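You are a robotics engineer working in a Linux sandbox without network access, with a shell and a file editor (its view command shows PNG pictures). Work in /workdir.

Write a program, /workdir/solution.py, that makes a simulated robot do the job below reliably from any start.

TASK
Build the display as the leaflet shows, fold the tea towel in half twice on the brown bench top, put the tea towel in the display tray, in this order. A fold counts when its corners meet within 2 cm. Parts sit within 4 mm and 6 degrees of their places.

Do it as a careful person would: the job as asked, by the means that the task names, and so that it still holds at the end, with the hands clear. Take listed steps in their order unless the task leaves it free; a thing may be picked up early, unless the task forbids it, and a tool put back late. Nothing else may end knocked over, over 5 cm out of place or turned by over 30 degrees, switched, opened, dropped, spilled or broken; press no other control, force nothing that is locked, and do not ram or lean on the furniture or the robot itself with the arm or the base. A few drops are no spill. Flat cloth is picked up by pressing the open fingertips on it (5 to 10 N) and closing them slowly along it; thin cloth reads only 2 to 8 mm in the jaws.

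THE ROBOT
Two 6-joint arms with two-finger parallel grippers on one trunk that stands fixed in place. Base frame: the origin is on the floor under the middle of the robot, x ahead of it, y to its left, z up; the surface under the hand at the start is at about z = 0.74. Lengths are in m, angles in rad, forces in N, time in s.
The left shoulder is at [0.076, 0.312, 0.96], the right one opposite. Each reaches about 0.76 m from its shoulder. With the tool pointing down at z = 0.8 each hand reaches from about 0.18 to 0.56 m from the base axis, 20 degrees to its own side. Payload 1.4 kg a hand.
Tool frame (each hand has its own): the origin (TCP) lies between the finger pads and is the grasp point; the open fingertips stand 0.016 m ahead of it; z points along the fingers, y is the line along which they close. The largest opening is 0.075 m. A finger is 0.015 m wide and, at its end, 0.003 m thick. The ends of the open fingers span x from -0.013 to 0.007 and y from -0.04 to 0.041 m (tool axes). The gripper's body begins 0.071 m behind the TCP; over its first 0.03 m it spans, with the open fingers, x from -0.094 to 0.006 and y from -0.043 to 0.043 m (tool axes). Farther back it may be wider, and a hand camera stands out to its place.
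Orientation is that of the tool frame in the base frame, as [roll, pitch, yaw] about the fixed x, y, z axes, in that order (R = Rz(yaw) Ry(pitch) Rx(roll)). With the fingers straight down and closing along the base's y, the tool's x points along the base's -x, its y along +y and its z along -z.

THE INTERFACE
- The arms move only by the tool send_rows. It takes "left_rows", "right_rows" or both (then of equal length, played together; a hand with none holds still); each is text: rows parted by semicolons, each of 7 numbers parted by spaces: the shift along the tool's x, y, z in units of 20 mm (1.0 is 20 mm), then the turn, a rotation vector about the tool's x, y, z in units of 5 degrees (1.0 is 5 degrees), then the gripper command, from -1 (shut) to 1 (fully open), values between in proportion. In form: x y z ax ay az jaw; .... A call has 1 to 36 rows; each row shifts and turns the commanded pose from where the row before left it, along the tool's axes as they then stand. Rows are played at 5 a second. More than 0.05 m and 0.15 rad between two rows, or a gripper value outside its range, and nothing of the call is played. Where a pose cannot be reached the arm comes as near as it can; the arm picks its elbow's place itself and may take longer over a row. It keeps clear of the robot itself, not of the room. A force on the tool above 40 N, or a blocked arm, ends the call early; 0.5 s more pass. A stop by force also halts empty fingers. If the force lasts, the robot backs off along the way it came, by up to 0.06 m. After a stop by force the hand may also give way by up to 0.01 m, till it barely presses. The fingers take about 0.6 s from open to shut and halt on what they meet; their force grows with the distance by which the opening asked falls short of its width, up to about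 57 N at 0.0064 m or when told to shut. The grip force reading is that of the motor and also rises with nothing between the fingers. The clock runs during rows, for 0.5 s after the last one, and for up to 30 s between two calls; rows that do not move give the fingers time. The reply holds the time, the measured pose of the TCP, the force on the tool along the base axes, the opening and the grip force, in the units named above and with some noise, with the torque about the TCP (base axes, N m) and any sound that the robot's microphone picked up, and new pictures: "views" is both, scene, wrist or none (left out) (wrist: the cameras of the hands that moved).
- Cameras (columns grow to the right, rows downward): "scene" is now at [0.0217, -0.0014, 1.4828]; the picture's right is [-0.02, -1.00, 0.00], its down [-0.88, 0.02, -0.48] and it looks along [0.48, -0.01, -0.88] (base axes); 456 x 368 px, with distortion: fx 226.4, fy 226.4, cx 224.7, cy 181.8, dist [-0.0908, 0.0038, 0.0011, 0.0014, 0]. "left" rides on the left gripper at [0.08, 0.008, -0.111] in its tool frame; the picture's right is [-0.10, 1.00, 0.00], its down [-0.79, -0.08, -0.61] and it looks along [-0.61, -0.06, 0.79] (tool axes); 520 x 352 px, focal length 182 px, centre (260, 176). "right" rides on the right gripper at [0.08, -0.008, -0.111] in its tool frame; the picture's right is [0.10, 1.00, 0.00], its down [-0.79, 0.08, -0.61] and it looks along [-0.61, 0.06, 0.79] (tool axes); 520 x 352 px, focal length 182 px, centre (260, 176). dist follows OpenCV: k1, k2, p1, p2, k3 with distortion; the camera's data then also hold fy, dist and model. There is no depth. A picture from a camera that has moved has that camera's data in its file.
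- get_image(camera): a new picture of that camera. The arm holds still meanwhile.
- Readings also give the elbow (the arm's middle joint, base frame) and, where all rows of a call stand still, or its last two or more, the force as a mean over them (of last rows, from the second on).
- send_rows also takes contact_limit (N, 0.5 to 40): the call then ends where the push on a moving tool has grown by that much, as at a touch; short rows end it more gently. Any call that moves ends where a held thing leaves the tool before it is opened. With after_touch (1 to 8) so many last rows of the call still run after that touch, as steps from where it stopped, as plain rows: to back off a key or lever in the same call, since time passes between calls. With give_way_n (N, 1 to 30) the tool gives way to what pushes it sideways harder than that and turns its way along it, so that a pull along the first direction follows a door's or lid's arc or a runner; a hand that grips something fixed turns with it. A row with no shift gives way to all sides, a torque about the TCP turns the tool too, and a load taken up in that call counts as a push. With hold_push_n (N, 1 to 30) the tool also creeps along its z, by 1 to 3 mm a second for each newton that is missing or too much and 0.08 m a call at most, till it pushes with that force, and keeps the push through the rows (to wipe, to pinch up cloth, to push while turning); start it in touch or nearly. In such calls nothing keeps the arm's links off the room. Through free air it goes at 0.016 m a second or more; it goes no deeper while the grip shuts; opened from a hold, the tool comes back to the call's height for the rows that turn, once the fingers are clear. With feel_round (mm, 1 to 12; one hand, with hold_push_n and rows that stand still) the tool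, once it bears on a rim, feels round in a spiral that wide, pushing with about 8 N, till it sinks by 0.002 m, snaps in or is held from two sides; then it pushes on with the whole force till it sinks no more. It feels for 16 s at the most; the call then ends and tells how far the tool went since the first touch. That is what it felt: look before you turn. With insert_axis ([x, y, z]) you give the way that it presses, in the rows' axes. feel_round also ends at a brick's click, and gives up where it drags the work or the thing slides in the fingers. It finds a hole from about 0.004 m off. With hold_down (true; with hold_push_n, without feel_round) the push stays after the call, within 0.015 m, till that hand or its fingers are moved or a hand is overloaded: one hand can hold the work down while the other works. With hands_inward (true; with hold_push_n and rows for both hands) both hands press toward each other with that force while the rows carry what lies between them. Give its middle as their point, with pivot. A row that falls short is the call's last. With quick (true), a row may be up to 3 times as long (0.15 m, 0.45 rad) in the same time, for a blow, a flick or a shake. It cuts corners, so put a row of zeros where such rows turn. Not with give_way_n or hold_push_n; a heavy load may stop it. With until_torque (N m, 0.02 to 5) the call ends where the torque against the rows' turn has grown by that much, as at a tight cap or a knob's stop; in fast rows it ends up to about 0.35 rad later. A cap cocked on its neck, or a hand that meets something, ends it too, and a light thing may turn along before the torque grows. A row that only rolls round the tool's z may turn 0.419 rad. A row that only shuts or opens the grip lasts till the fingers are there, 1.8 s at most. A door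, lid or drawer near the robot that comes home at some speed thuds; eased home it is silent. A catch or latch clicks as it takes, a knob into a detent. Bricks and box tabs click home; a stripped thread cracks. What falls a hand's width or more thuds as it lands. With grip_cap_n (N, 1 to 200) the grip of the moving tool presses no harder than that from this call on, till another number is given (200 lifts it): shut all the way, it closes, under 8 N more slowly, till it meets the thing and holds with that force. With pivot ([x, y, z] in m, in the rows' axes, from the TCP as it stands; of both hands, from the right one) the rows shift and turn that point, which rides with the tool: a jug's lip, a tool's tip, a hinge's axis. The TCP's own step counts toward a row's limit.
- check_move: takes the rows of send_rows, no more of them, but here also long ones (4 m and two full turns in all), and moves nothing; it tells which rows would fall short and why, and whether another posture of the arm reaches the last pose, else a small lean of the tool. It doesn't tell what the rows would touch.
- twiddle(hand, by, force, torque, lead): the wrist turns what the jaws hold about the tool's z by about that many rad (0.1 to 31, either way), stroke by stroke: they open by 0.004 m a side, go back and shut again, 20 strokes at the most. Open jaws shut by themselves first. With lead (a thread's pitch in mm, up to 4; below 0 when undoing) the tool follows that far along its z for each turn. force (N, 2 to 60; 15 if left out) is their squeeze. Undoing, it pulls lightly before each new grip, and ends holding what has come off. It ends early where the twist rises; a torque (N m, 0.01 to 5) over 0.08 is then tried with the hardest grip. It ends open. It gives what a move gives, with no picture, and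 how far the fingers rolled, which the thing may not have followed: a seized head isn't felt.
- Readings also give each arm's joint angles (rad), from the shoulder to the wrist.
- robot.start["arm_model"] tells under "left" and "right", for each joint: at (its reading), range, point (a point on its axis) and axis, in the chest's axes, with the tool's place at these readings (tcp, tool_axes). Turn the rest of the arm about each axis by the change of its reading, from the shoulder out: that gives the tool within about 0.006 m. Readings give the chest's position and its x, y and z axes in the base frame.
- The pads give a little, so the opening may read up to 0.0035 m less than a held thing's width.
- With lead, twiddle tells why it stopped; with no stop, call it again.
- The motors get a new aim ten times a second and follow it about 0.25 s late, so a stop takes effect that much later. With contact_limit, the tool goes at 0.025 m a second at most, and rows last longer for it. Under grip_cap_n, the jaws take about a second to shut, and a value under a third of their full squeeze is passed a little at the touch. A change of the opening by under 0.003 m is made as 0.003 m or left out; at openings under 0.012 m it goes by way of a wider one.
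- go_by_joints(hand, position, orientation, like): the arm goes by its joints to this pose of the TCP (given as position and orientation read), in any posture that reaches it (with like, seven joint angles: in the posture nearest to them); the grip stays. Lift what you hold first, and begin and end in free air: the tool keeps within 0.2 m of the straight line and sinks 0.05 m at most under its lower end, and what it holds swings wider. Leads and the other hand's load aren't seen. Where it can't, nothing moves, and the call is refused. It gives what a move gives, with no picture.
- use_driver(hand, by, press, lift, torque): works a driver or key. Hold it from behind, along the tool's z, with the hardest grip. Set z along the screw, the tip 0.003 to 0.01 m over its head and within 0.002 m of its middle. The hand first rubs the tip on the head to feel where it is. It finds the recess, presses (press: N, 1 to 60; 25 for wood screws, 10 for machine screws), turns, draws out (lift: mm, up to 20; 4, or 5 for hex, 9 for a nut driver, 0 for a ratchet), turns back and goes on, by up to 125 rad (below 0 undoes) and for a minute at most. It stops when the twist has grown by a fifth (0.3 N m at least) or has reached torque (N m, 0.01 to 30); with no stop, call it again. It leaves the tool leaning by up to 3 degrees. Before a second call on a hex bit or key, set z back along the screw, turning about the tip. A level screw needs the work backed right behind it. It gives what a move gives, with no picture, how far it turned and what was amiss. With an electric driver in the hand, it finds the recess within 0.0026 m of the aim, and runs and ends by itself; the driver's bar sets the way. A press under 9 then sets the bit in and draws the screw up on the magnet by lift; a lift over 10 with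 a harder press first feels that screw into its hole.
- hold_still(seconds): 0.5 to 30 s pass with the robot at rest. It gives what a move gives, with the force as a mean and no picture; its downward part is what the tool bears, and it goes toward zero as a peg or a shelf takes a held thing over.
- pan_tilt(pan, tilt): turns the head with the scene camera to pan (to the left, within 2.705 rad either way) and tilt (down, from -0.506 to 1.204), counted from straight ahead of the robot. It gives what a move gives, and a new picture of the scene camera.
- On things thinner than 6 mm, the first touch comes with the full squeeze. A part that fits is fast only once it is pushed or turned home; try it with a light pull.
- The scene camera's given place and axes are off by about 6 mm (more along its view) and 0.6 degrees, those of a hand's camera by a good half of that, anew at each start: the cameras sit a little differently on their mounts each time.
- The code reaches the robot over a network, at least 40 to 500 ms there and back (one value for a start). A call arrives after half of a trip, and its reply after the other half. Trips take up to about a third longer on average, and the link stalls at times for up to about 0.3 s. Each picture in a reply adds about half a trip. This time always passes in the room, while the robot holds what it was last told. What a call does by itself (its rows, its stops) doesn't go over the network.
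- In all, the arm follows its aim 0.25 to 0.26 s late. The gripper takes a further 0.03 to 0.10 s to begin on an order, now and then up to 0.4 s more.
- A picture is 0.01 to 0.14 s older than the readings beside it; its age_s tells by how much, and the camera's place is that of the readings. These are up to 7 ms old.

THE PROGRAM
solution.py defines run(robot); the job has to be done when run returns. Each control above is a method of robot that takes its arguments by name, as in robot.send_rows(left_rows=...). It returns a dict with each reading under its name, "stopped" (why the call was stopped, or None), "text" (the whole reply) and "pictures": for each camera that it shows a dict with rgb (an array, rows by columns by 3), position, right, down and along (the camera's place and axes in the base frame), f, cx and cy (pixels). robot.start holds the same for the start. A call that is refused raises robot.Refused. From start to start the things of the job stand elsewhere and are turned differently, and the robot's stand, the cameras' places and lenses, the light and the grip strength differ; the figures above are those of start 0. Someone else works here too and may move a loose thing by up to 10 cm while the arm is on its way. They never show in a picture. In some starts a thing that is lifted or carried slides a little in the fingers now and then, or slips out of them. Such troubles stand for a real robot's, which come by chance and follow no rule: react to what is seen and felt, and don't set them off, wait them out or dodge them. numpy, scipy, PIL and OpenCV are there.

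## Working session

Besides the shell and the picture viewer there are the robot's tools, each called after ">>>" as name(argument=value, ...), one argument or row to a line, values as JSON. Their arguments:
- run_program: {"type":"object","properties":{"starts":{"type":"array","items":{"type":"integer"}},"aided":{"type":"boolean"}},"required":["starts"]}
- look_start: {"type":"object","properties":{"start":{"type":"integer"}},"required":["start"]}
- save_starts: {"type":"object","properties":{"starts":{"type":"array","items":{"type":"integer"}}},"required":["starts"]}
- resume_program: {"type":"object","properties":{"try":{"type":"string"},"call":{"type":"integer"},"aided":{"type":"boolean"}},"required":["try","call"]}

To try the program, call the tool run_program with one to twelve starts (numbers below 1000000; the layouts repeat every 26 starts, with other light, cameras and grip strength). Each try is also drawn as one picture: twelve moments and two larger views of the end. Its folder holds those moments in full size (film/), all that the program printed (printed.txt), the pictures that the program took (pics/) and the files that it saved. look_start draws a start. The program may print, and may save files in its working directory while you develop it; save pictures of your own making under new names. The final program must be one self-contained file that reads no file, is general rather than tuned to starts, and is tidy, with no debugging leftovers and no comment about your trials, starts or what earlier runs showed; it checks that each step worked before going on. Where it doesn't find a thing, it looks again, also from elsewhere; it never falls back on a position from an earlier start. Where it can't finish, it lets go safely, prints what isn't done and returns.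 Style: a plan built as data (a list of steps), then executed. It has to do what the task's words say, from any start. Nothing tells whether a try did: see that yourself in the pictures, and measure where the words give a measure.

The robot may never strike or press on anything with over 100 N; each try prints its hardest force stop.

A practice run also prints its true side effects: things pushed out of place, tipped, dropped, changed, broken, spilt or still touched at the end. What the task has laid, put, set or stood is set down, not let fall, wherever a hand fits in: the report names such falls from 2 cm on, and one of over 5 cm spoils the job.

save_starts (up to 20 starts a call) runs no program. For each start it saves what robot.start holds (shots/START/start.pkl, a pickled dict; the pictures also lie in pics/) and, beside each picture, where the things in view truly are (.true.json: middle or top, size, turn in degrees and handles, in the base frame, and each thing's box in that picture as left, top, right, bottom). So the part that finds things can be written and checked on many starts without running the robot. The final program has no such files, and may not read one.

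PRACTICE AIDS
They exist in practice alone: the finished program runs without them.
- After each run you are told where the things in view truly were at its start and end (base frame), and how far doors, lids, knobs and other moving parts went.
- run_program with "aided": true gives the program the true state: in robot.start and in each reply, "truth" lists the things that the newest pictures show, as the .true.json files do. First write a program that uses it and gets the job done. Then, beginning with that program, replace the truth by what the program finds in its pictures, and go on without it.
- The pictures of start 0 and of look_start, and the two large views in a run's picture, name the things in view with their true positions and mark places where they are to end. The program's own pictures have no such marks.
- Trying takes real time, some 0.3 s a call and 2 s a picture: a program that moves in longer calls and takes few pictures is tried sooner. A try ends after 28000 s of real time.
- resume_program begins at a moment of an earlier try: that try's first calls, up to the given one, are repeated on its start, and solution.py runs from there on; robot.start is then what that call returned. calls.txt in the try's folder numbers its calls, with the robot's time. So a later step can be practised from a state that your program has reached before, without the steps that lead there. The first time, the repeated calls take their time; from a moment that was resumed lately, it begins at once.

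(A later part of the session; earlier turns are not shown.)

```bash
cd /workdir && wc -l src/*.py && cat src/o_towel.py
```

```text
   137 src/a_kin.py
   109 src/c_solid.py
   110 src/d_view.py
   125 src/e_belief.py
    89 src/f_shapes.py
   113 src/g_match.py
   229 src/h_rig.py
   346 src/i_world.py
   146 src/j_moves.py
   144 src/k_survey.py
    59 src/l_grasps.py
   146 src/m_hands.py
   362 src/n_display.py
   474 src/o_towel.py
    87 src/z_main.py
  2676 total


TRAY_MIDDLE, TRAY_FLOOR = -0.015, 0.005
TIPS, TOWEL = np.array([0, 0, 0.017]), (0.461, 0.317)
PAR = dict(opening=0.052, force=8.0, sweep=0.125, inset=0.014, off=0.01, drag=5.0, pull=0.002, carry=0.048, loose=0.012, spine=0.02, tension=0.008, tension2=0.0,
           force2=11.0, pace=0.006, clear=0.04, swing=0.6, leans=((0.6, 0.6), (0.3, 0.6)), leans2=((0.85, 1.1), (0.6, 0.85), (0.6, 0.6), (0.3, 0.6)), reach=0.004, tilt=0.45,
           stack=0.001, roll=0.15, force3=10.0, stroke=0.04, start=0.06, hem=(0.007, 0.015), release=0.024, head=0.018, pull3=0.007, gain=0.8, smooth2=0, slant=0.0,
           skew=-0.016, skew2=0.038, shift=0.0015, shift2=0.0, lift=0.062, gap=0.03)
TILTS = (0, -0.2, 0.15, -0.4, 0.3, 0.45, 0.58, 0.68, 0.75)


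def touch_pose(along, heading, tilt):
    """A tool pose with the fingertips on the y axis of a frame on the bench."""
    return pose([0, along, 0.001 + 0.005 * abs(np.sin(tilt))], tool_axes(heading, tilt)) @ pose(-TIPS)


def footprint(T, size, height=0.01):
    return [(box(*size, 0, height), T)]


def shutting(opening):
    return [*np.arange(opening - PAR["pace"], 0.012, -PAR["pace"]), 0.0, 0.0]


def strip_shifts(before, after, closed):
    """How far along x the cloth has moved between two strips, outside either finger, as the jaws closed so far."""
    inward, shifts = np.arange(-8, closed / 0.0005 + 1, dtype=int), []
    for span, steps in ((np.arange(70, 145), inward), (np.arange(256, 331), -inward)):
        misses = [np.nanvar(after[:, span] - before[:, span - k]) for k in steps]
        shifts.append(steps[np.nanargmin(misses)] * 0.0005)
    return np.array(shifts)


def carry_legs(start, goal, lift, landing, lean):
    """A gripped line's way, leg by leg: up from the start, through the landing's (x, y, z, lean) and down to the goal."""
    stops = [(start, 0.008), (shifted(start, UP * 0.03), 0.014), (start @ pose(UP * lift, ry(landing[0][3])), 0.02),
             *((goal @ pose(stop[:3], ry(stop[3])), 0.012) for stop in landing),
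             (goal @ pose(UP * (0.004 + 0.02 * abs(lean)), ry(lean)), 0)]
    return [line(A, B, stride, 0.08) for (A, stride), (B, _) in zip(stops, stops[1:])]


class Span:
    """A line across the towel, at whose ends the hands work. Its frame has y along the line and x toward the robot.
    For either end of y, `insets` tells how far inside the towel the fingertips stand."""

    opening, heading, loose, head, toes = 0.0, np.pi / 2, 0, 0.0, np.zeros(1)

    def __init__(self, T, width, inset):
        self.T, self.width, self.insets = T, width, dict.fromkeys((1, -1), inset)

    @property
    def ends(self):
        """For each end, how far out the fingertips go and how they are best tilted."""
        return {end: (self.width / 2 - inset - 0.004, PAR["tilt"] * (end == self.loose)) for end, inset in self.insets.items()}

    def hand(self, S, G, width):
        """The pose of a hand that works at G, with the line at S."""
        return S @ G

    def hands(self, touches, width=0.0):
        return {side: self.hand(self.T, G, width) for side, G in touches.items()}


class Crease(Span):
    """The line along which the towel is to be folded. Once the towel is doubled, its lower ply is caught by the margin
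    that shows at the loose end, on the right."""

    opening, toes = PAR["opening"], np.array([-0.5, 0.5]) * PAR["opening"]

    def __init__(self, towel, stripes, doubled):
        turn = min((rz(0), rz(np.pi)), key=lambda turn: (towel.T[:3, :3] @ turn)[0, 0])
        self.depth, self.stripes, self.loose = TOWEL[doubled] / 2, stripes @ turn[:2, :2], doubled
        super().__init__(towel.T @ pose(R=turn) @ pose([self.depth - towel.size[0] / 2, 0, 0]), towel.size[1], PAR["inset"])
        if doubled:
            self.insets = {1: PAR["loose"], -1: PAR["spine"]}
        self.force, self.tension = (PAR["force2" if doubled else "force"], PAR["force"]), PAR["tension" + "2" * doubled]
        self.skew, self.shift, self.slack = PAR["skew" + "2" * doubled], PAR["shift" + "2" * doubled], 0.0

    def hand(self, S, G, width):
        """Only the hand at the loose end leans far."""
        return S @ pose(R=ry(min(0, PAR["swing"] + np.arcsin(S[2, 0])) * (G[1, 3] * self.loose < 0))) @ G

    def align(self, world, sights):
        """Moves onto the towel's middle line, along which a stripe has its edge. A sight is a view and a y."""
        seen = [(y, world.stripe(view, self.T @ pose([0, y, 0]))) for view, y in sights]
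        ys, marks = np.array([pair for pair in seen if pair[1] is not None]).reshape(-1, 2).T
        if len(ys) > 1:
            marks = np.unwrap(marks - self.stripes[0] * STRIPE / 2 - self.skew * ys - self.shift, period=CHECK)
            marks -= CHECK * round(marks.mean() / CHECK)
            slope, shift = np.polyfit(ys, marks, 1)
            self.T, self.slack = self.T @ pose([shift, 0, 0], rz(-slope)), -shift
        return list(marks)


class Fold:
    """Lifting the towel by a crease and laying it down behind a goal."""

    def __init__(self, crease, goal, lean, swing, sweep):
        self.crease, self.goal, self.lean, self.swing, self.sweep = crease, goal, lean, swing, sweep
        self.slant = PAR["slant"] * crease.loose

    @property
    def ground(self):
        """The part of the bench that the cloth passes over as it is laid."""
        length = self.crease.depth + self.sweep - 0.02
        middle = (0.01 - length / 2) * np.array([1, self.slant, 0])
        return footprint(self.goal @ pose(middle, rz(self.slant)), (length, self.crease.width), 0.15)

    @property
    def result(self):
        return Outline(self.goal @ pose([-self.crease.depth / 2, 0, 0], rz(-np.pi / 2)), (self.crease.width, self.crease.depth))

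    def legs(self):
        tail = self.crease.depth - self.crease.opening / 2
        lift = tail + PAR["clear"]
        landing = [(-tail - self.sweep, lift), (-tail - self.sweep, tail + 0.018), (0.025 - tail, tail - 0.015), (-0.03, 0.05)]
        return carry_legs(self.crease.T, self.goal, lift, [(x, x * self.slant, z, self.swing) for x, z in landing], self.lean)


class Stow(Span):
    """Lifting both ends of the folded towel's last crease just over the tray's far wall, and drawing it in. `head` is
    how much cloth lies on the robot's side of the fingers."""

    heading = np.pi

    def __init__(self, towel, tray, lean):
        self.opening, self.head, self.force, self.lean = PAR["carry"], PAR["head"], PAR["force3"], lean
        self.ahead = towel.size[1] / 2 - self.head
        super().__init__(towel.T @ pose([0, self.ahead, 0], rz(np.pi / 2)), towel.size[0], self.opening - PAR["off"])
        self.goal = tray @ pose([self.ahead - 0.004, TRAY_MIDDLE, TRAY_FLOOR])
        self.result = Outline(self.goal @ pose([-self.ahead, 0, 0], rz(-np.pi / 2)), towel.size)

    def hand(self, S, G, width):
        """The inner finger holds the plies down while the outer one pushes their ends up against it."""
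        tips, end = apply(G, TIPS), np.sign(G[1, 3])
        roll = np.arcsin(PAR["stack"] / max(width, PAR["stack"] / np.sin(PAR["roll"])))
        return S @ pose(tips, rx(-end * roll)) @ pose(Y_AXIS * end * width / 2 - tips) @ G

    def align(self, world, sights):
        """Moves to where the towel's near side is seen. A sight is a view and a y."""
        edges = [world.cloth_edge(view, self.T @ pose([0, y, 0.002], rz(-np.pi / 2)), 0.03, self.head) for view, y in sights]
        if min(map(len, edges)) > 4:
            marks = [np.median(apply(inv(self.T), edge)[:, 0]) - self.head for edge in edges]
            slope, shift = np.polyfit([y for _, y in sights], marks, 1)
            self.T = self.T @ pose([shift, 0, 0], rz(-slope))
            return marks
        return []

    def legs(self):
        height, lean = PAR["lift"] - 0.005, self.lean
        landing = [(-0.116 - self.ahead, 0, height, 0.3 * lean), (-0.076 - self.ahead, 0, height, 0.4 * lean), (-0.02, 0, 0.022, lean)]
        return carry_legs(self.T, self.goal, PAR["lift"], landing, lean)


class Folder(Builder):
    """Folds the towel by lifting it along its middle and laying it down to one side."""

    folds, smooth, cloth_held = 0, False, False

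    def view_towel(self):
        for side in SIDE:
            self.park(side)
        view = self.world.picture("scene")
        if not self.world.find_towel(view):
            raise Trouble("the towel is not to be seen")
        if not self.folds:
            self.world.read_stripes(view)
        return view

    def others(self, *left_out):
        return [s for thing in self.world.things if thing not in left_out for s in thing.solids]

    def hand_clear(self, side, T, width):
        """Whether a hand that works on the towel keeps off the other things."""
        return (self.fits(side, T, self.others(self.world.tray) + BEAM, 0.012, 0, width=width)
                and self.fits(side, T, self.world.tray.solids + BENCH, 0.003, 0, width=width / 3))

    def touches(self, span, frames, headings=None):
        """Where on a span the hands best work, so that they can follow it through these frames; or None."""
        way, choices = np.sign(frames[0][1, 1] + frames[-1][1, 1]), []
        widths = [span.opening] * 3 + [span.opening / 3] * len(frames)
        for side, s in SIDE.items():
            arm, rated, (out, best) = self.arm[side], [], span.ends[-s * way]
            for heading, tilt in product(headings or [span.heading], [t for t in TILTS if not best or abs(t - best) < 0.16]):
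                G = touch_pose(-s * way * out, s * way * heading, tilt)
                first, last = span.hand(frames[0], G, span.opening), span.hand(frames[-1], G, span.opening / 2)
                poses = [shifted(first, UP * 0.05), drawn_back(last, 0.05), first] + [span.hand(S, G, 0.0) for S in frames]
                if all(clearance(hand_solids(side, T, 0.0), BEAM, 0.012) >= 0.012 * self.care for T in poses[:-7:-1]) and all(
                        arm.ease(T) > 0.08 * self.care for T in poses):
                    rated.append((min(0.3, *map(arm.ease, poses)) - (0.4 + 2 * best) * abs(tilt - best), G, poses))
            if not rated:
                return None
            choices.append(rated)

        @cache
        def clear(k, j):
            return all(self.hand_clear(list(SIDE)[k], T, w) for T, w in zip(choices[k][j][2], widths))

        for (i, left), (j, right) in sorted(product(*map(enumerate, choices)), key=lambda pair: -pair[0][1][0] - pair[1][1][0]):
            arms = ([arm.solids(arm.solve(T), w) for arm, T in zip(self.arm.values(), pair)] for *pair, w in zip(left[2], right[2], widths))
            if all(clearance(*pair) > 0.012 + 0.008 * self.care for pair in arms) and clear(0, i) and clear(1, j):
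                return {"left": left[1], "right": right[1]}
        return None

    def plan_carry(self, span, legs):
        return self.touches(span, [span.T] + [S for leg in legs for S in leg[::-3][::-1]])

    def best_of(self, options, what):
        """The first of the options, in order of cost, for which a way is found."""
        options = sorted(options, key=lambda option: option[0])
        for self.care in (1.0, 0.4):
            for _, plan, *arguments in options:
                found = plan(*arguments)
                if found:
                    return (*arguments, found)
        raise Trouble(f"no way to {what}")

    def hover(self, span, touches):
        self.rig.set_jaws(dict.fromkeys(SIDE, span.opening))
        for side, T in span.hands(touches, span.opening).items():
            self.go(side, shifted(T, UP * 0.05))
        if self.world.towel_moved(self.world.picture("scene")):
            raise Trouble("the towel is not where it was")

    def edge_miss(self, view, span, G, height=0.002):
        """How far along a span the fingertips at G have to go to stand rightly inside the towel's edge."""
        end = np.sign(G[1, 3])
        frame, out = span.T @ pose([-span.head, 0, height], rz(np.pi * (end < 0))), end * apply(G, FINGERTIP * (1, 0, 1))[1]
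        x, y, _ = apply(inv(frame), self.world.cloth_edge(view, frame, 0.055, out + span.insets[end])).T
        if len(x) < 10:
            return 0.0
        edge, inset = np.polyval(np.polyfit(x, y, 2), (span.toes + span.head) * end).min(), span.insets[end]
        stripe = self.world.stripe(view, frame @ pose([0, edge - 0.025, -0.002], rz(-np.pi / 2)), CHECK / 2)
        if end == span.loose and stripe is not None:
            inset = max(0.003, 0.025 + stripe - STRIPE / 2 - PAR["reach"])
            self.note("i%.0f" % (inset * 1000))
        return end * max(edge - inset - out, -0.03)

    def aim(self, span, touches, align=True):
        """Moves a span onto what the hands' cameras show of the towel, and the hands to its ends."""
        views = {side: self.world.picture(side) for side in SIDE}
        if align:
            self.note(span.align(self.world, [(views[side], apply(G, TIPS)[1] * 0.85) for side, G in touches.items()]))
        for side, G in touches.items():
            touches[side] = shifted(G, Y_AXIS * self.edge_miss(views[side], span, G))

    def find_margin(self, crease, touches):
        """Presses the fingertips on the towel, and sets those at its loose end anew till they stand on the margin."""
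        for _ in range(3):
            self.bear_down({side: [T] * 3 for side, T in crease.hands(touches).items()}, crease.force)
            G = inv(crease.T) @ self.arm["right"].tool
            miss = self.edge_miss(self.world.picture("right"), crease, G, apply(G, FINGERTIP * (1, 0, 1))[2] - 0.001)
            self.note(miss)
            if abs(miss) < 0.0025:
                return
            self.rig.follow({"right": [shifted(crease.T @ touches["right"], UP * z) for z in (0.004, 0.012)]}, free=False)
            touches["right"] = shifted(touches["right"], Y_AXIS * miss)
            self.come_down({"right": crease.T @ touches["right"]})

    def come_down(self, poses):
        above = {side: shifted(T, UP * 0.015) for side, T in poses.items()}
        self.rig.follow({side: line(self.arm[side].tool, T, 0.012) for side, T in above.items()})
        self.rig.settle(above, 0.001, 3)
        self.rig.follow({side: [shifted(T, UP * z) for z in (0.01, 0.006, 0.003)] for side, T in poses.items()}, free=False)

    def bear_down(self, paths, force, ramp=True, **options):
        force = dict(zip(SIDE, np.ones(2) * force))
        return self.rig.track({side: [self.arm[side].pressing(T, apply(T, TIPS), -UP * force[side] * min(1, (k + 1) / 3 if ramp else 1))
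                                      for k, T in enumerate(poses)] for side, poses in paths.items()}, free=False, **options)

    def shut_to(self, span, touches, width):
        """Narrows the jaws while the fingertips bear on the towel."""
        paths = {side: [T] * 2 for side, T in span.hands(touches, width).items()}
        any(self.bear_down(paths, span.force, False, jaws=dict.fromkeys(SIDE, [jaw_for(width)])) for _ in range(3))

    def lift_off(self, **options):
        self.rig.follow({side: line(arm.tool, drawn_back(arm.tool, 0.06), 0.01) for side, arm in self.arm.items()}, free=False, **options)

    def strip(self, side, crease):
        """What a hand's camera shows of the cloth along the line of its fingertips."""
        tips = apply(inv(crease.T) @ self.arm[side].tool, FINGERTIP * (1, 0, 1))
        T = crease.T @ pose([*tips[:2], 0.002], rx(np.pi * (tips[1] > 0)))
        return self.world.cloth_strip(self.world.picture(side), T)

    def pinch(self, crease, touches):
        """Presses the open fingertips on the towel and shuts them step by step. A hand rolls toward a finger that slips."""
        self.bear_down({side: [T] * 4 for side, T in crease.hands(touches).items()}, crease.force)
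        strips, rolls = {side: self.strip(side, crease) for side in SIDE}, np.zeros(2)
        for width in shutting(crease.opening):
            self.shut_to(crease, {side: pose(Y_AXIS * crease.tension * np.sign(G[1, 3]), ry(roll)) @ G
                                  for (side, G), roll in zip(touches.items(), rolls)}, width)
            if width > 0.033:
                shifts = [strip_shifts(strip, self.strip(side, crease), crease.opening - width) for side, strip in strips.items()]
                rolls = np.clip(10 * np.sum(shifts, 1), -0.07, 0.07)

    def gather(self, stow, touches):
        """Shuts the jaws step by step on both ends of the folded towel, keeping the inner fingers in their places."""
        self.bear_down({side: [T] * 4 for side, T in stow.hands(touches, stow.opening).items()}, stow.force)
        ends = np.sign([G[1, 3] for G in touches.values()])

        def drift():
            return ends * [(apply(inv(stow.T) @ arm.tool, TIPS) - apply(stow.hand(pose(), touches[side], arm.width), TIPS))[1]
                           for side, arm in self.arm.items()]

        start, leads = drift(), np.zeros(2)
        for width in shutting(stow.opening):
            self.shut_to(stow, {side: shifted(G, Y_AXIS * lead) for (side, G), lead in zip(touches.items(), leads * ends)}, width)
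            leads = np.clip(leads - PAR["gain"] * (drift() - start + 0.001), -0.02, 0.01)

    def carry(self, span, touches, legs, pull, wide):
        """Takes the pinched towel along its legs, a little taut, lets go of it and draws the hands back."""
        self.note("shut")
        self.smooth = False
        if min(arm.width for arm in self.arm.values()) < 0.0015:
            self.rig.set_jaws(dict.fromkeys(SIDE, span.opening), 6)
            self.lift_off()
            raise Trouble("the fingers have not caught the towel")
        self.cloth_held = True
        grips = {side: shifted(G, Y_AXIS * pull * np.sign(G[1, 3])) for side, G in touches.items()}
        for k, leg in enumerate(legs):
            self.rig.follow({side: [span.hand(S, G, 0.0) for S in leg] for side, G in grips.items()}, free=False)
            self.note(k)
        widths = np.linspace(0, PAR["release"], 5)[[1, 2, 3, 4, 4, 4]]
        self.rig.follow({side: [span.hand(legs[-1][-1], G, width) for width in widths] for side, G in grips.items()},
                        jaws=dict.fromkeys(SIDE, list(map(jaw_for, widths))), free=False)
        self.note("open")
        self.cloth_held = False
        self.lift_off(jaws=dict.fromkeys(SIDE, np.linspace(jaw_for(widths[-1]), jaw_for(wide), 8)))

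    def note(self, tag):
        pass

    def find_crease(self):
        view = self.view_towel()
        crease = Crease(self.world.towel, self.world.stripes, self.folds)
        self.note(crease.align(self.world, [(view, y) for y in np.linspace(-1, 1, 5) * (crease.width / 2 - 0.035)]))
        return crease

    def plan_fold(self, fold):
        if clearance(fold.ground, self.others()) >= 0.02 * self.care:
            return self.plan_carry(fold.crease, fold.legs())

    def fold(self):
        """Doubles the towel across the side that points more nearly away from the robot."""
        crease, near = self.find_crease(), max(0.27, self.world.front + 0.03)
        for _ in range(3):
            if not self.smooth or crease.slack > 0.0045:
                self.smooth_towel(crease)
                crease = self.find_crease()
        self.best_of([(0, self.touches, crease, [crease.T])], "pinch the towel")
        options = [(dx + 2 * abs(dy) + 0.5 * abs(yaw) - (lean + swing) / 2 - 6 * sweep, self.plan_fold,
                    Fold(crease, pose([near + dx, dy, BENCH_Z], rz(np.pi + yaw)), lean, swing, sweep))
                   for dx, dy, yaw, (lean, swing), sweep in product(np.arange(6 if self.folds else 3) * 0.03, (0, -0.04, 0.04, -0.08, 0.08), (0, -0.25, 0.25),
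                                                           PAR["leans" + "2" * self.folds], PAR["sweep"] - np.arange(3) * 0.03)]
        fold, touches = self.best_of(options, "fold the towel")
        self.lay_now = fold
        self.hover(crease, touches)
        self.aim(crease, touches)
        self.come_down(crease.hands(touches))
        if crease.loose:
            self.find_margin(crease, touches)
        self.note("down")
        self.pinch(crease, touches)
        self.carry(crease, touches, fold.legs(), PAR["pull"], OPENING)
        self.world.towel, self.folds, self.smooth = fold.result, self.folds + 1, not PAR["smooth2"]
        self.world.stripes = crease.stripes @ rz(-np.pi / 2)[:2, :2]

    def plan_turn(self, goal, spot):
        towel, across = self.world.towel, pose(R=rz(heading_of(spot) - np.pi / 2))
        outlines = [thing.corners for thing in self.world.things if thing.known and not thing.parent]
        path = slide_path(towel.T, goal, Outline(pose(), towel.size).corners, outlines, 0.015 * self.care)
        if all(T[0, 3] - abs(T[0, :2] @ spot) > self.world.front + 0.02 for T in path):
            span = Span(towel.T @ across, 2 * np.hypot(*spot), -0.004)
            touches = self.touches(span, [T @ across for T in path[:1] + path[::-4][::-1]], list(np.radians(np.arange(0, 360, 45))))
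            return touches and (span, touches, [T @ across for T in path], Outline(goal, towel.size))

    def turn_towel(self, spot, way=None):
        """Slides the towel round under fingertips at a spot and the opposite one, till its long side points this way
        (degrees). The blue end of the flat towel goes to the near side, so that the light one comes to lie on top."""
        self.view_towel()
        towel, front = self.world.towel, self.world.front
        options, (a, b) = [], spot
        way = 180 * (self.world.stripes[0] > 0) if way is None else way
        for yaw, x, y, less in product((-18, 0, 18), max(0.33, front + towel.size[0] / 2 - 0.08) + np.arange(6) * 0.025,
                                       np.arange(-2, 3) * 0.04, (0, 0.025)):
            goal = pose([x, y, BENCH_Z], rz(np.radians(way + yaw)))
            overhang = max(0, front - Outline(goal, towel.size).corners[:, 0].min())
            half = blend(towel.T, goal, 0.5)
            spot = max(((a - less, b), (less - a, b)), key=lambda spot: abs(half[1, :2] @ spot))
            cost = 2 * overhang + gap(towel.T, goal) @ np.array([0.5, 0.05]) + 0.001 * abs(yaw) + 2 * abs(y) + 4 * max(0, x - 0.43)
            options.append((cost + 3 * less, self.plan_turn, goal, spot))
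        self.slide_towel(*self.best_of(options, "turn the towel")[-1])

    def slide_towel(self, span, touches, path, result):
        self.hover(span, touches)
        self.stroke(path, touches)
        self.world.towel = result

    def stroke(self, path, touches):
        """Draws the cloth along under the fingertips."""
        self.come_down({side: path[0] @ G for side, G in touches.items()})
        self.bear_down({side: [T @ G for T in path[:1] * 2 + path + path[-1:]] for side, G in touches.items()}, PAR["drag"])
        self.lift_off()

    def plan_stroke(self, crease, start, length):
        span = Span(crease.T @ pose([start, 0, 0]), crease.width, PAR["hem"][self.folds])
        last, front = span.T @ pose([length, 0, 0]), self.world.front
        if (apply(crease.T, [crease.depth + length, 0, 0])[0] > front - 0.1
                and all(apply(last, [0, end * out, 0])[0] > front + 0.015 for end, (out, _) in span.ends.items())):
            touches = self.touches(span, [span.T, last])
            return touches and (span, touches)

    def smooth_towel(self, crease):
        """Draws the towel along by both its sides, so that these lie taut where they are to be pinched."""
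        towel = self.world.towel
        options = [(-length - 0.1 * way, self.plan_stroke, crease, way * PAR["start"], way * length)
                   for way in (1, -1) for length in (PAR["stroke"], PAR["stroke"] * 0.6)]
        _, start, length, (span, touches) = self.best_of(options, "smooth the towel")
        self.note("%.0f,%.0f" % (start * 1000, length * 1000))
        self.hover(span, touches)
        self.aim(span, touches, False)
        self.stroke([span.T @ pose([x, 0, 0]) for x in np.linspace(0, length, 7)], touches)
        self.world.towel, self.smooth = Outline(shifted(towel.T, span.T[:3, 0] * length), towel.size), True

    def stows(self, T):
        """Ways to draw the towel into the tray at T."""
        return [(-lean, self.plan_stow, Stow(self.world.towel, T, lean)) for lean in (-0.2, -0.35, -0.5, -0.65)]

    def plan_stow(self, stow):
        return self.plan_carry(stow, stow.legs())

    def tray_before(self, towel):
        """The tray's pose with its far wall along the folded towel's crease, and the display at the right."""
        return towel.T @ pose(R=rz(np.pi / 2)) @ pose([towel.size[1] / 2 + PAR["gap"] + TRAY.corners[:, 0].max(), -TRAY_MIDDLE, 0])

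    def plan_room(self, goal):
        """The slide of the folded towel to a place from which it could be stowed, or None."""
        world = self.world
        before = world.tray.local, world.towel
        world.towel = Outline(goal, world.towel.size)
        world.tray.local = self.tray_before(world.towel)
        standing = [s for thing in (world.leaflet, world.block) for s in thing.solids]
        found = (clearance(world.tray.solids + footprint(goal, world.towel.size), standing) > 0.015 * self.care
                 and any(plan(stow) for _, plan, stow in self.stows(world.tray.T)))
        world.tray.local, world.towel = before
        return found and self.plan_turn(goal, (0.075, 0.01))

    def push_towel_back(self):
        """Slides the folded towel away from the robot, to make room for the tray in front of it."""
        self.view_towel()
        front, behind = self.world.front, TRAY.corners[:, 0].max() + PAR["gap"] + self.world.towel.size[1] / 2
        options = [(abs(x - max(0.33, front + 0.11)) + abs(y) / 2, self.plan_room, pose([x + behind, y, BENCH_Z], rz(np.pi / 2)))
                   for x, y in product(np.arange(0.26, 0.38, 0.015), (0, -0.04, 0.04)) if x > front + 0.05]
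        self.slide_towel(*self.best_of(options, "make room for the tray")[-1])

    def fetch_tray(self):
        self.view_towel()
        self.move_tray(self.tray_before(self.world.towel))

    def stow_towel(self):
        self.view_towel()
        self.locate(self.world.tray)
        stow, touches = self.best_of(self.stows(self.world.tray.T), "lay the towel in the tray")
        self.lay_now = stow
        self.hover(stow, touches)
        self.aim(stow, touches)
        self.come_down(stow.hands(touches, stow.opening))
        self.note("down")
        self.gather(stow, touches)
        self.carry(stow, touches, stow.legs(), PAR["pull3"], stow.opening)
        self.world.towel, self.folds = stow.result, self.folds + 1

    def waiting_place(self):
        return pose([max(0.36, self.world.front + 0.18), self.world.towel.corners[:, 1].min() - 0.27, BENCH_Z], rz(-np.pi / 2))
```

```bash
cd /workdir && cat src/z_main.py && cat exp/full.py && cat mk.py mkb.py
```

```text
ATTEMPTS = 5


def make_plan(job):
    world = job.world
    tray, sign = world.tray, world.sign
    holes = [Socket(tray, (x, RAIL_Y, RAIL_Z), POST_DEPTH) for x in (HOLE_X, -HOLE_X)]
    return [
        ("calibrate the hand cameras", job.calibrate_cameras),
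        ("find the things", job.survey),
        ("calibrate the left arm", job.calibrate_arm, "left"),
        ("calibrate the right arm", job.calibrate_arm, "right"),
        ("set the tray up for building", lambda: job.move_tray(job.building_place())),
        ("fit the label", job.fit, world.label, Socket(tray, (0, RAIL_Y, RAIL_Z), LABEL_DEPTH)),
        ("fit the first post", job.fit, world.posts[0], holes[0]),
        ("fit the second post", job.fit, world.posts[1], holes[1]),
        ("fit the sign", job.fit, sign, Socket(tray, SIGN_SEAT + UP * SIGN_DEPTH, SIGN_DEPTH)),
        ("fit the hoop", job.fit, world.hoop, Socket(sign, (0, 0, 0.05), HOOP_DEPTH)),
        ("set the display straight", job.true_up, True),
        ("slide the tray aside", lambda: job.move_tray(job.waiting_place())),
        ("turn the towel", job.turn_towel, (0.11, 0.11)),
        ("fold the towel once", job.fold),
        ("turn the doubled towel", job.turn_towel, (0.11, 0.06), 0),
        ("fold the towel again", job.fold),
        ("push the folded towel back", job.push_towel_back),
        ("fetch the tray", job.fetch_tray),
        ("lay the towel in the tray", job.stow_towel),
        ("check the display", job.true_up),
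        ("take the hands away", job.recover),
    ]


class Job(Folder):
    """The whole job, and the ways out of trouble."""

    def recover(self):
        """Lets go of the towel, frees the empty hands from whatever they touch and takes them out of the way."""
        if self.cloth_held:
            self.cloth_held = False
            self.rig.follow({side: line(arm.tool, shifted(arm.tool, UP * min(0, BENCH_Z + 0.05 - arm.tool[2, 3])), 0.01)
                             for side, arm in self.arm.items()}, free=False)
            self.rig.set_jaws(dict.fromkeys(SIDE, 0.04), 4)
        for side, arm in self.arm.items():
            for thing in self.held(side):
                if arm.width < 0.002:
                    thing.lose()
            if not self.held(side) and self.room(side, arm.q, self.obstacles(side)) < 0.015:
                self.let_go(side, min(OPENING, arm.width + 0.02))
        for side in SIDE:
            if not self.held(side):
                self.park(side)
        self.look("scene", self.world.things)

    def give_up(self):
        """Puts down what the hands still hold."""
        for side in SIDE:
            for thing in self.held(side):
                self.put_down(side, thing)
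        self.recover()


def carry_out(job, entry):
    """Tries a step a few times. Returns whether it worked."""
    name, action, *arguments = entry
    for attempt in range(ATTEMPTS):
        try:
            if attempt:
                job.recover()
            job.care = 1.0
            action(*arguments)
            return True
        except Exception as trouble:
            print(f"Trouble when trying to {name}: {trouble}")
    return False


def run(robot):
    job = Job(World(robot))
    plan = make_plan(job)
    for count, entry in enumerate(plan):
        if not carry_out(job, entry):
            carry_out(job, ("let go safely", job.give_up))
            print("Not done:", "; ".join(name for name, *_ in plan[count:]))
            return
    print("The job is done.")
def towel_truth():
    t=[t for t in DEV['spy'].truth if t['name']=='tea towel']
    return (np.array(t[0]['own_corners']),t[0]) if t else (None,None)
def report(job,tag):
    for s in SIDE: job.park(s)
    v=job.world.picture('scene')
    C,t=towel_truth();o=job.world.towel
    d=lambda a,b:'%d,%d'%tuple((C[a]-C[b])[:2]*1000)
    worst=max(np.linalg.norm(C[a]-C[b]) for a,b in (((0,3),(1,2)) if tag in ('F1','R') else product(range(4),range(4))))
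    k=np.argsort(C[:,2]) if tag=='F2' else 0
    print(' ',DEV['spy'].n,tag,'W%d'%(worst*1000),d(0,3),d(1,2),*([d(0,1),d(3,2)] if tag!='F1' else []),'t%d'%(t['top_z']*1000-740),t['lies_open'],*([''.join(map(str,k))] if tag=='F2' else []))
    if tag=='S':
        y=[t for t in DEV['spy'].truth if t['name']=='display tray' and 'top' in t][0]
        P=(np.array(t['corners'])-y['top'])@rz(np.radians(y['yaw']));print('  in tray',(1000*(np.array([.1115,.144])-np.abs(P[:,:2]).max(0))).round())
    return worst
def note(job,tag):
    if isinstance(tag,list): return print(' a',*['-' if m is None else '%.0f'%(m*1000) for m in tag],end='')
    if isinstance(tag,tuple): return PAR.get('strips') and print(' s'+'/'.join('%.0f,%.0f'%tuple(t*1000) for t in tag),end='')
    if isinstance(tag,str) and ',' in tag: return print(' T'+tag,end='')
    if isinstance(tag,str) and tag[0]=='i': return print(' '+tag,end='')
    if isinstance(tag,float): return print(' m%.0f'%(tag*1000),end='')
    if tag=='step' and PAR.get('drift') and job.folds<2: print(' d'+'/'.join('%.0f'%(1000*abs(apply(inv(job.lay_now.crease)@a.tool,TIPS)[1])) for a in job.arm.values()),end='')
    if tag=='shut': print(' w',*['%.1f'%(a.width*1000) for a in job.arm.values()],'L%.1f s%.0f'%(job.lay_now.lean,1000*getattr(job.lay_now,'sweep',0)),end='')
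    if job.folds in PAR.get('watch',()) and tag in PAR.get('tags',('down','shut',2,4,6,'open')):
        for h in SIDE:
            job.world.picture(h);DEV['extra']=None;DEV['notes'].append((job.folds,tag,getattr(job.lay_now,'crease',job.lay_now).T,job.lay_now.goal))
Job.note=note
def display_errors():
    tr=DEV['spy'].truth or [];y=[t for t in tr if t['name']=='display tray' and 'centre' in t]
    if not y: return print('  display unseen')
    y=y[0];out=[]
    for t in tr:
        if t['name'] in ('sign post','dark green sign','cream label block','little woven hoop'):
            p=(np.array(t['centre'])-y['centre'])@rz(np.radians(y['yaw']))*1000
            out.append('%s %.0f,%.0f,%.0f %s/%s'%(t['name'].split()[-1][0] if 'label' not in t['name'] else 'l',*p,'' if 'post' in t['name'] else '%.0f'%((t['yaw']-y['yaw']+90)%180-90),t.get('tilt','')))
    print('  D',' | '.join(out))
def experiment(job):
    n=int(re.findall(r'start(\d+)',os.getcwd())[0]);V=CONFIG.get('par',[{}]);PAR.update(V[n//26%len(V)])
    try:
        for k,entry in enumerate(make_plan(job)):
            if k<DEV['step'] or k>PAR.get('last',CONFIG.get('last',99)) or k in PAR.get('skip',CONFIG.get('skip',())): continue
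            DEV['step']=k;dev_save();print('%d:%d'%(k,DEV['spy'].n),end=' ') if k>3 else 0
            if not carry_out(job,entry): break
            tag={13:'F1',15:'F2',18:'S'}.get(k)
            if tag and DEV['spy'].truth and report(job,tag)>0.07: break
            if k in (9,10,20) and job.world.hoop.parent is job.world.sign: job.world.picture('scene');display_errors()
        else: DEV['step']=99;dev_save()
    finally: job.rig.robot.pan_tilt(pan=2.6,tilt=-0.5)
import sys,glob
src=''.join(open(f).read() for f in sorted(glob.glob('/workdir/src/*.py')))
if sys.argv[1:]==['final']: out=src
else:
    cfg=eval('dict(%s)'%' '.join(sys.argv[1:]))
    out=src+'\nCONFIG=%r\n'%cfg+open('/workdir/exp/harness.py').read()+(open('/workdir/exp/%s.py'%cfg['exp']).read() if 'exp' in cfg else '')
compile(out,'s','exec');open('/workdir/solution.py','w').write(out)
"""mkb.py 'dict(a)' 'dict(b)' : towel variants for starts 156-181 / 182-207, build only for 260-311, all steps for others"""
import subprocess,sys
tw=dict(skip=(4,5,6,7,8,9,10,19),last=18)
par=[{}]*40
par[6]={**tw,**eval(sys.argv[1])};par[7]={**tw,**eval(sys.argv[2])};par[10]=par[11]=dict(last=10)
subprocess.run(['python3','mk.py',"exp='full',verbose=0,acts='',par=%r"%par])
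```

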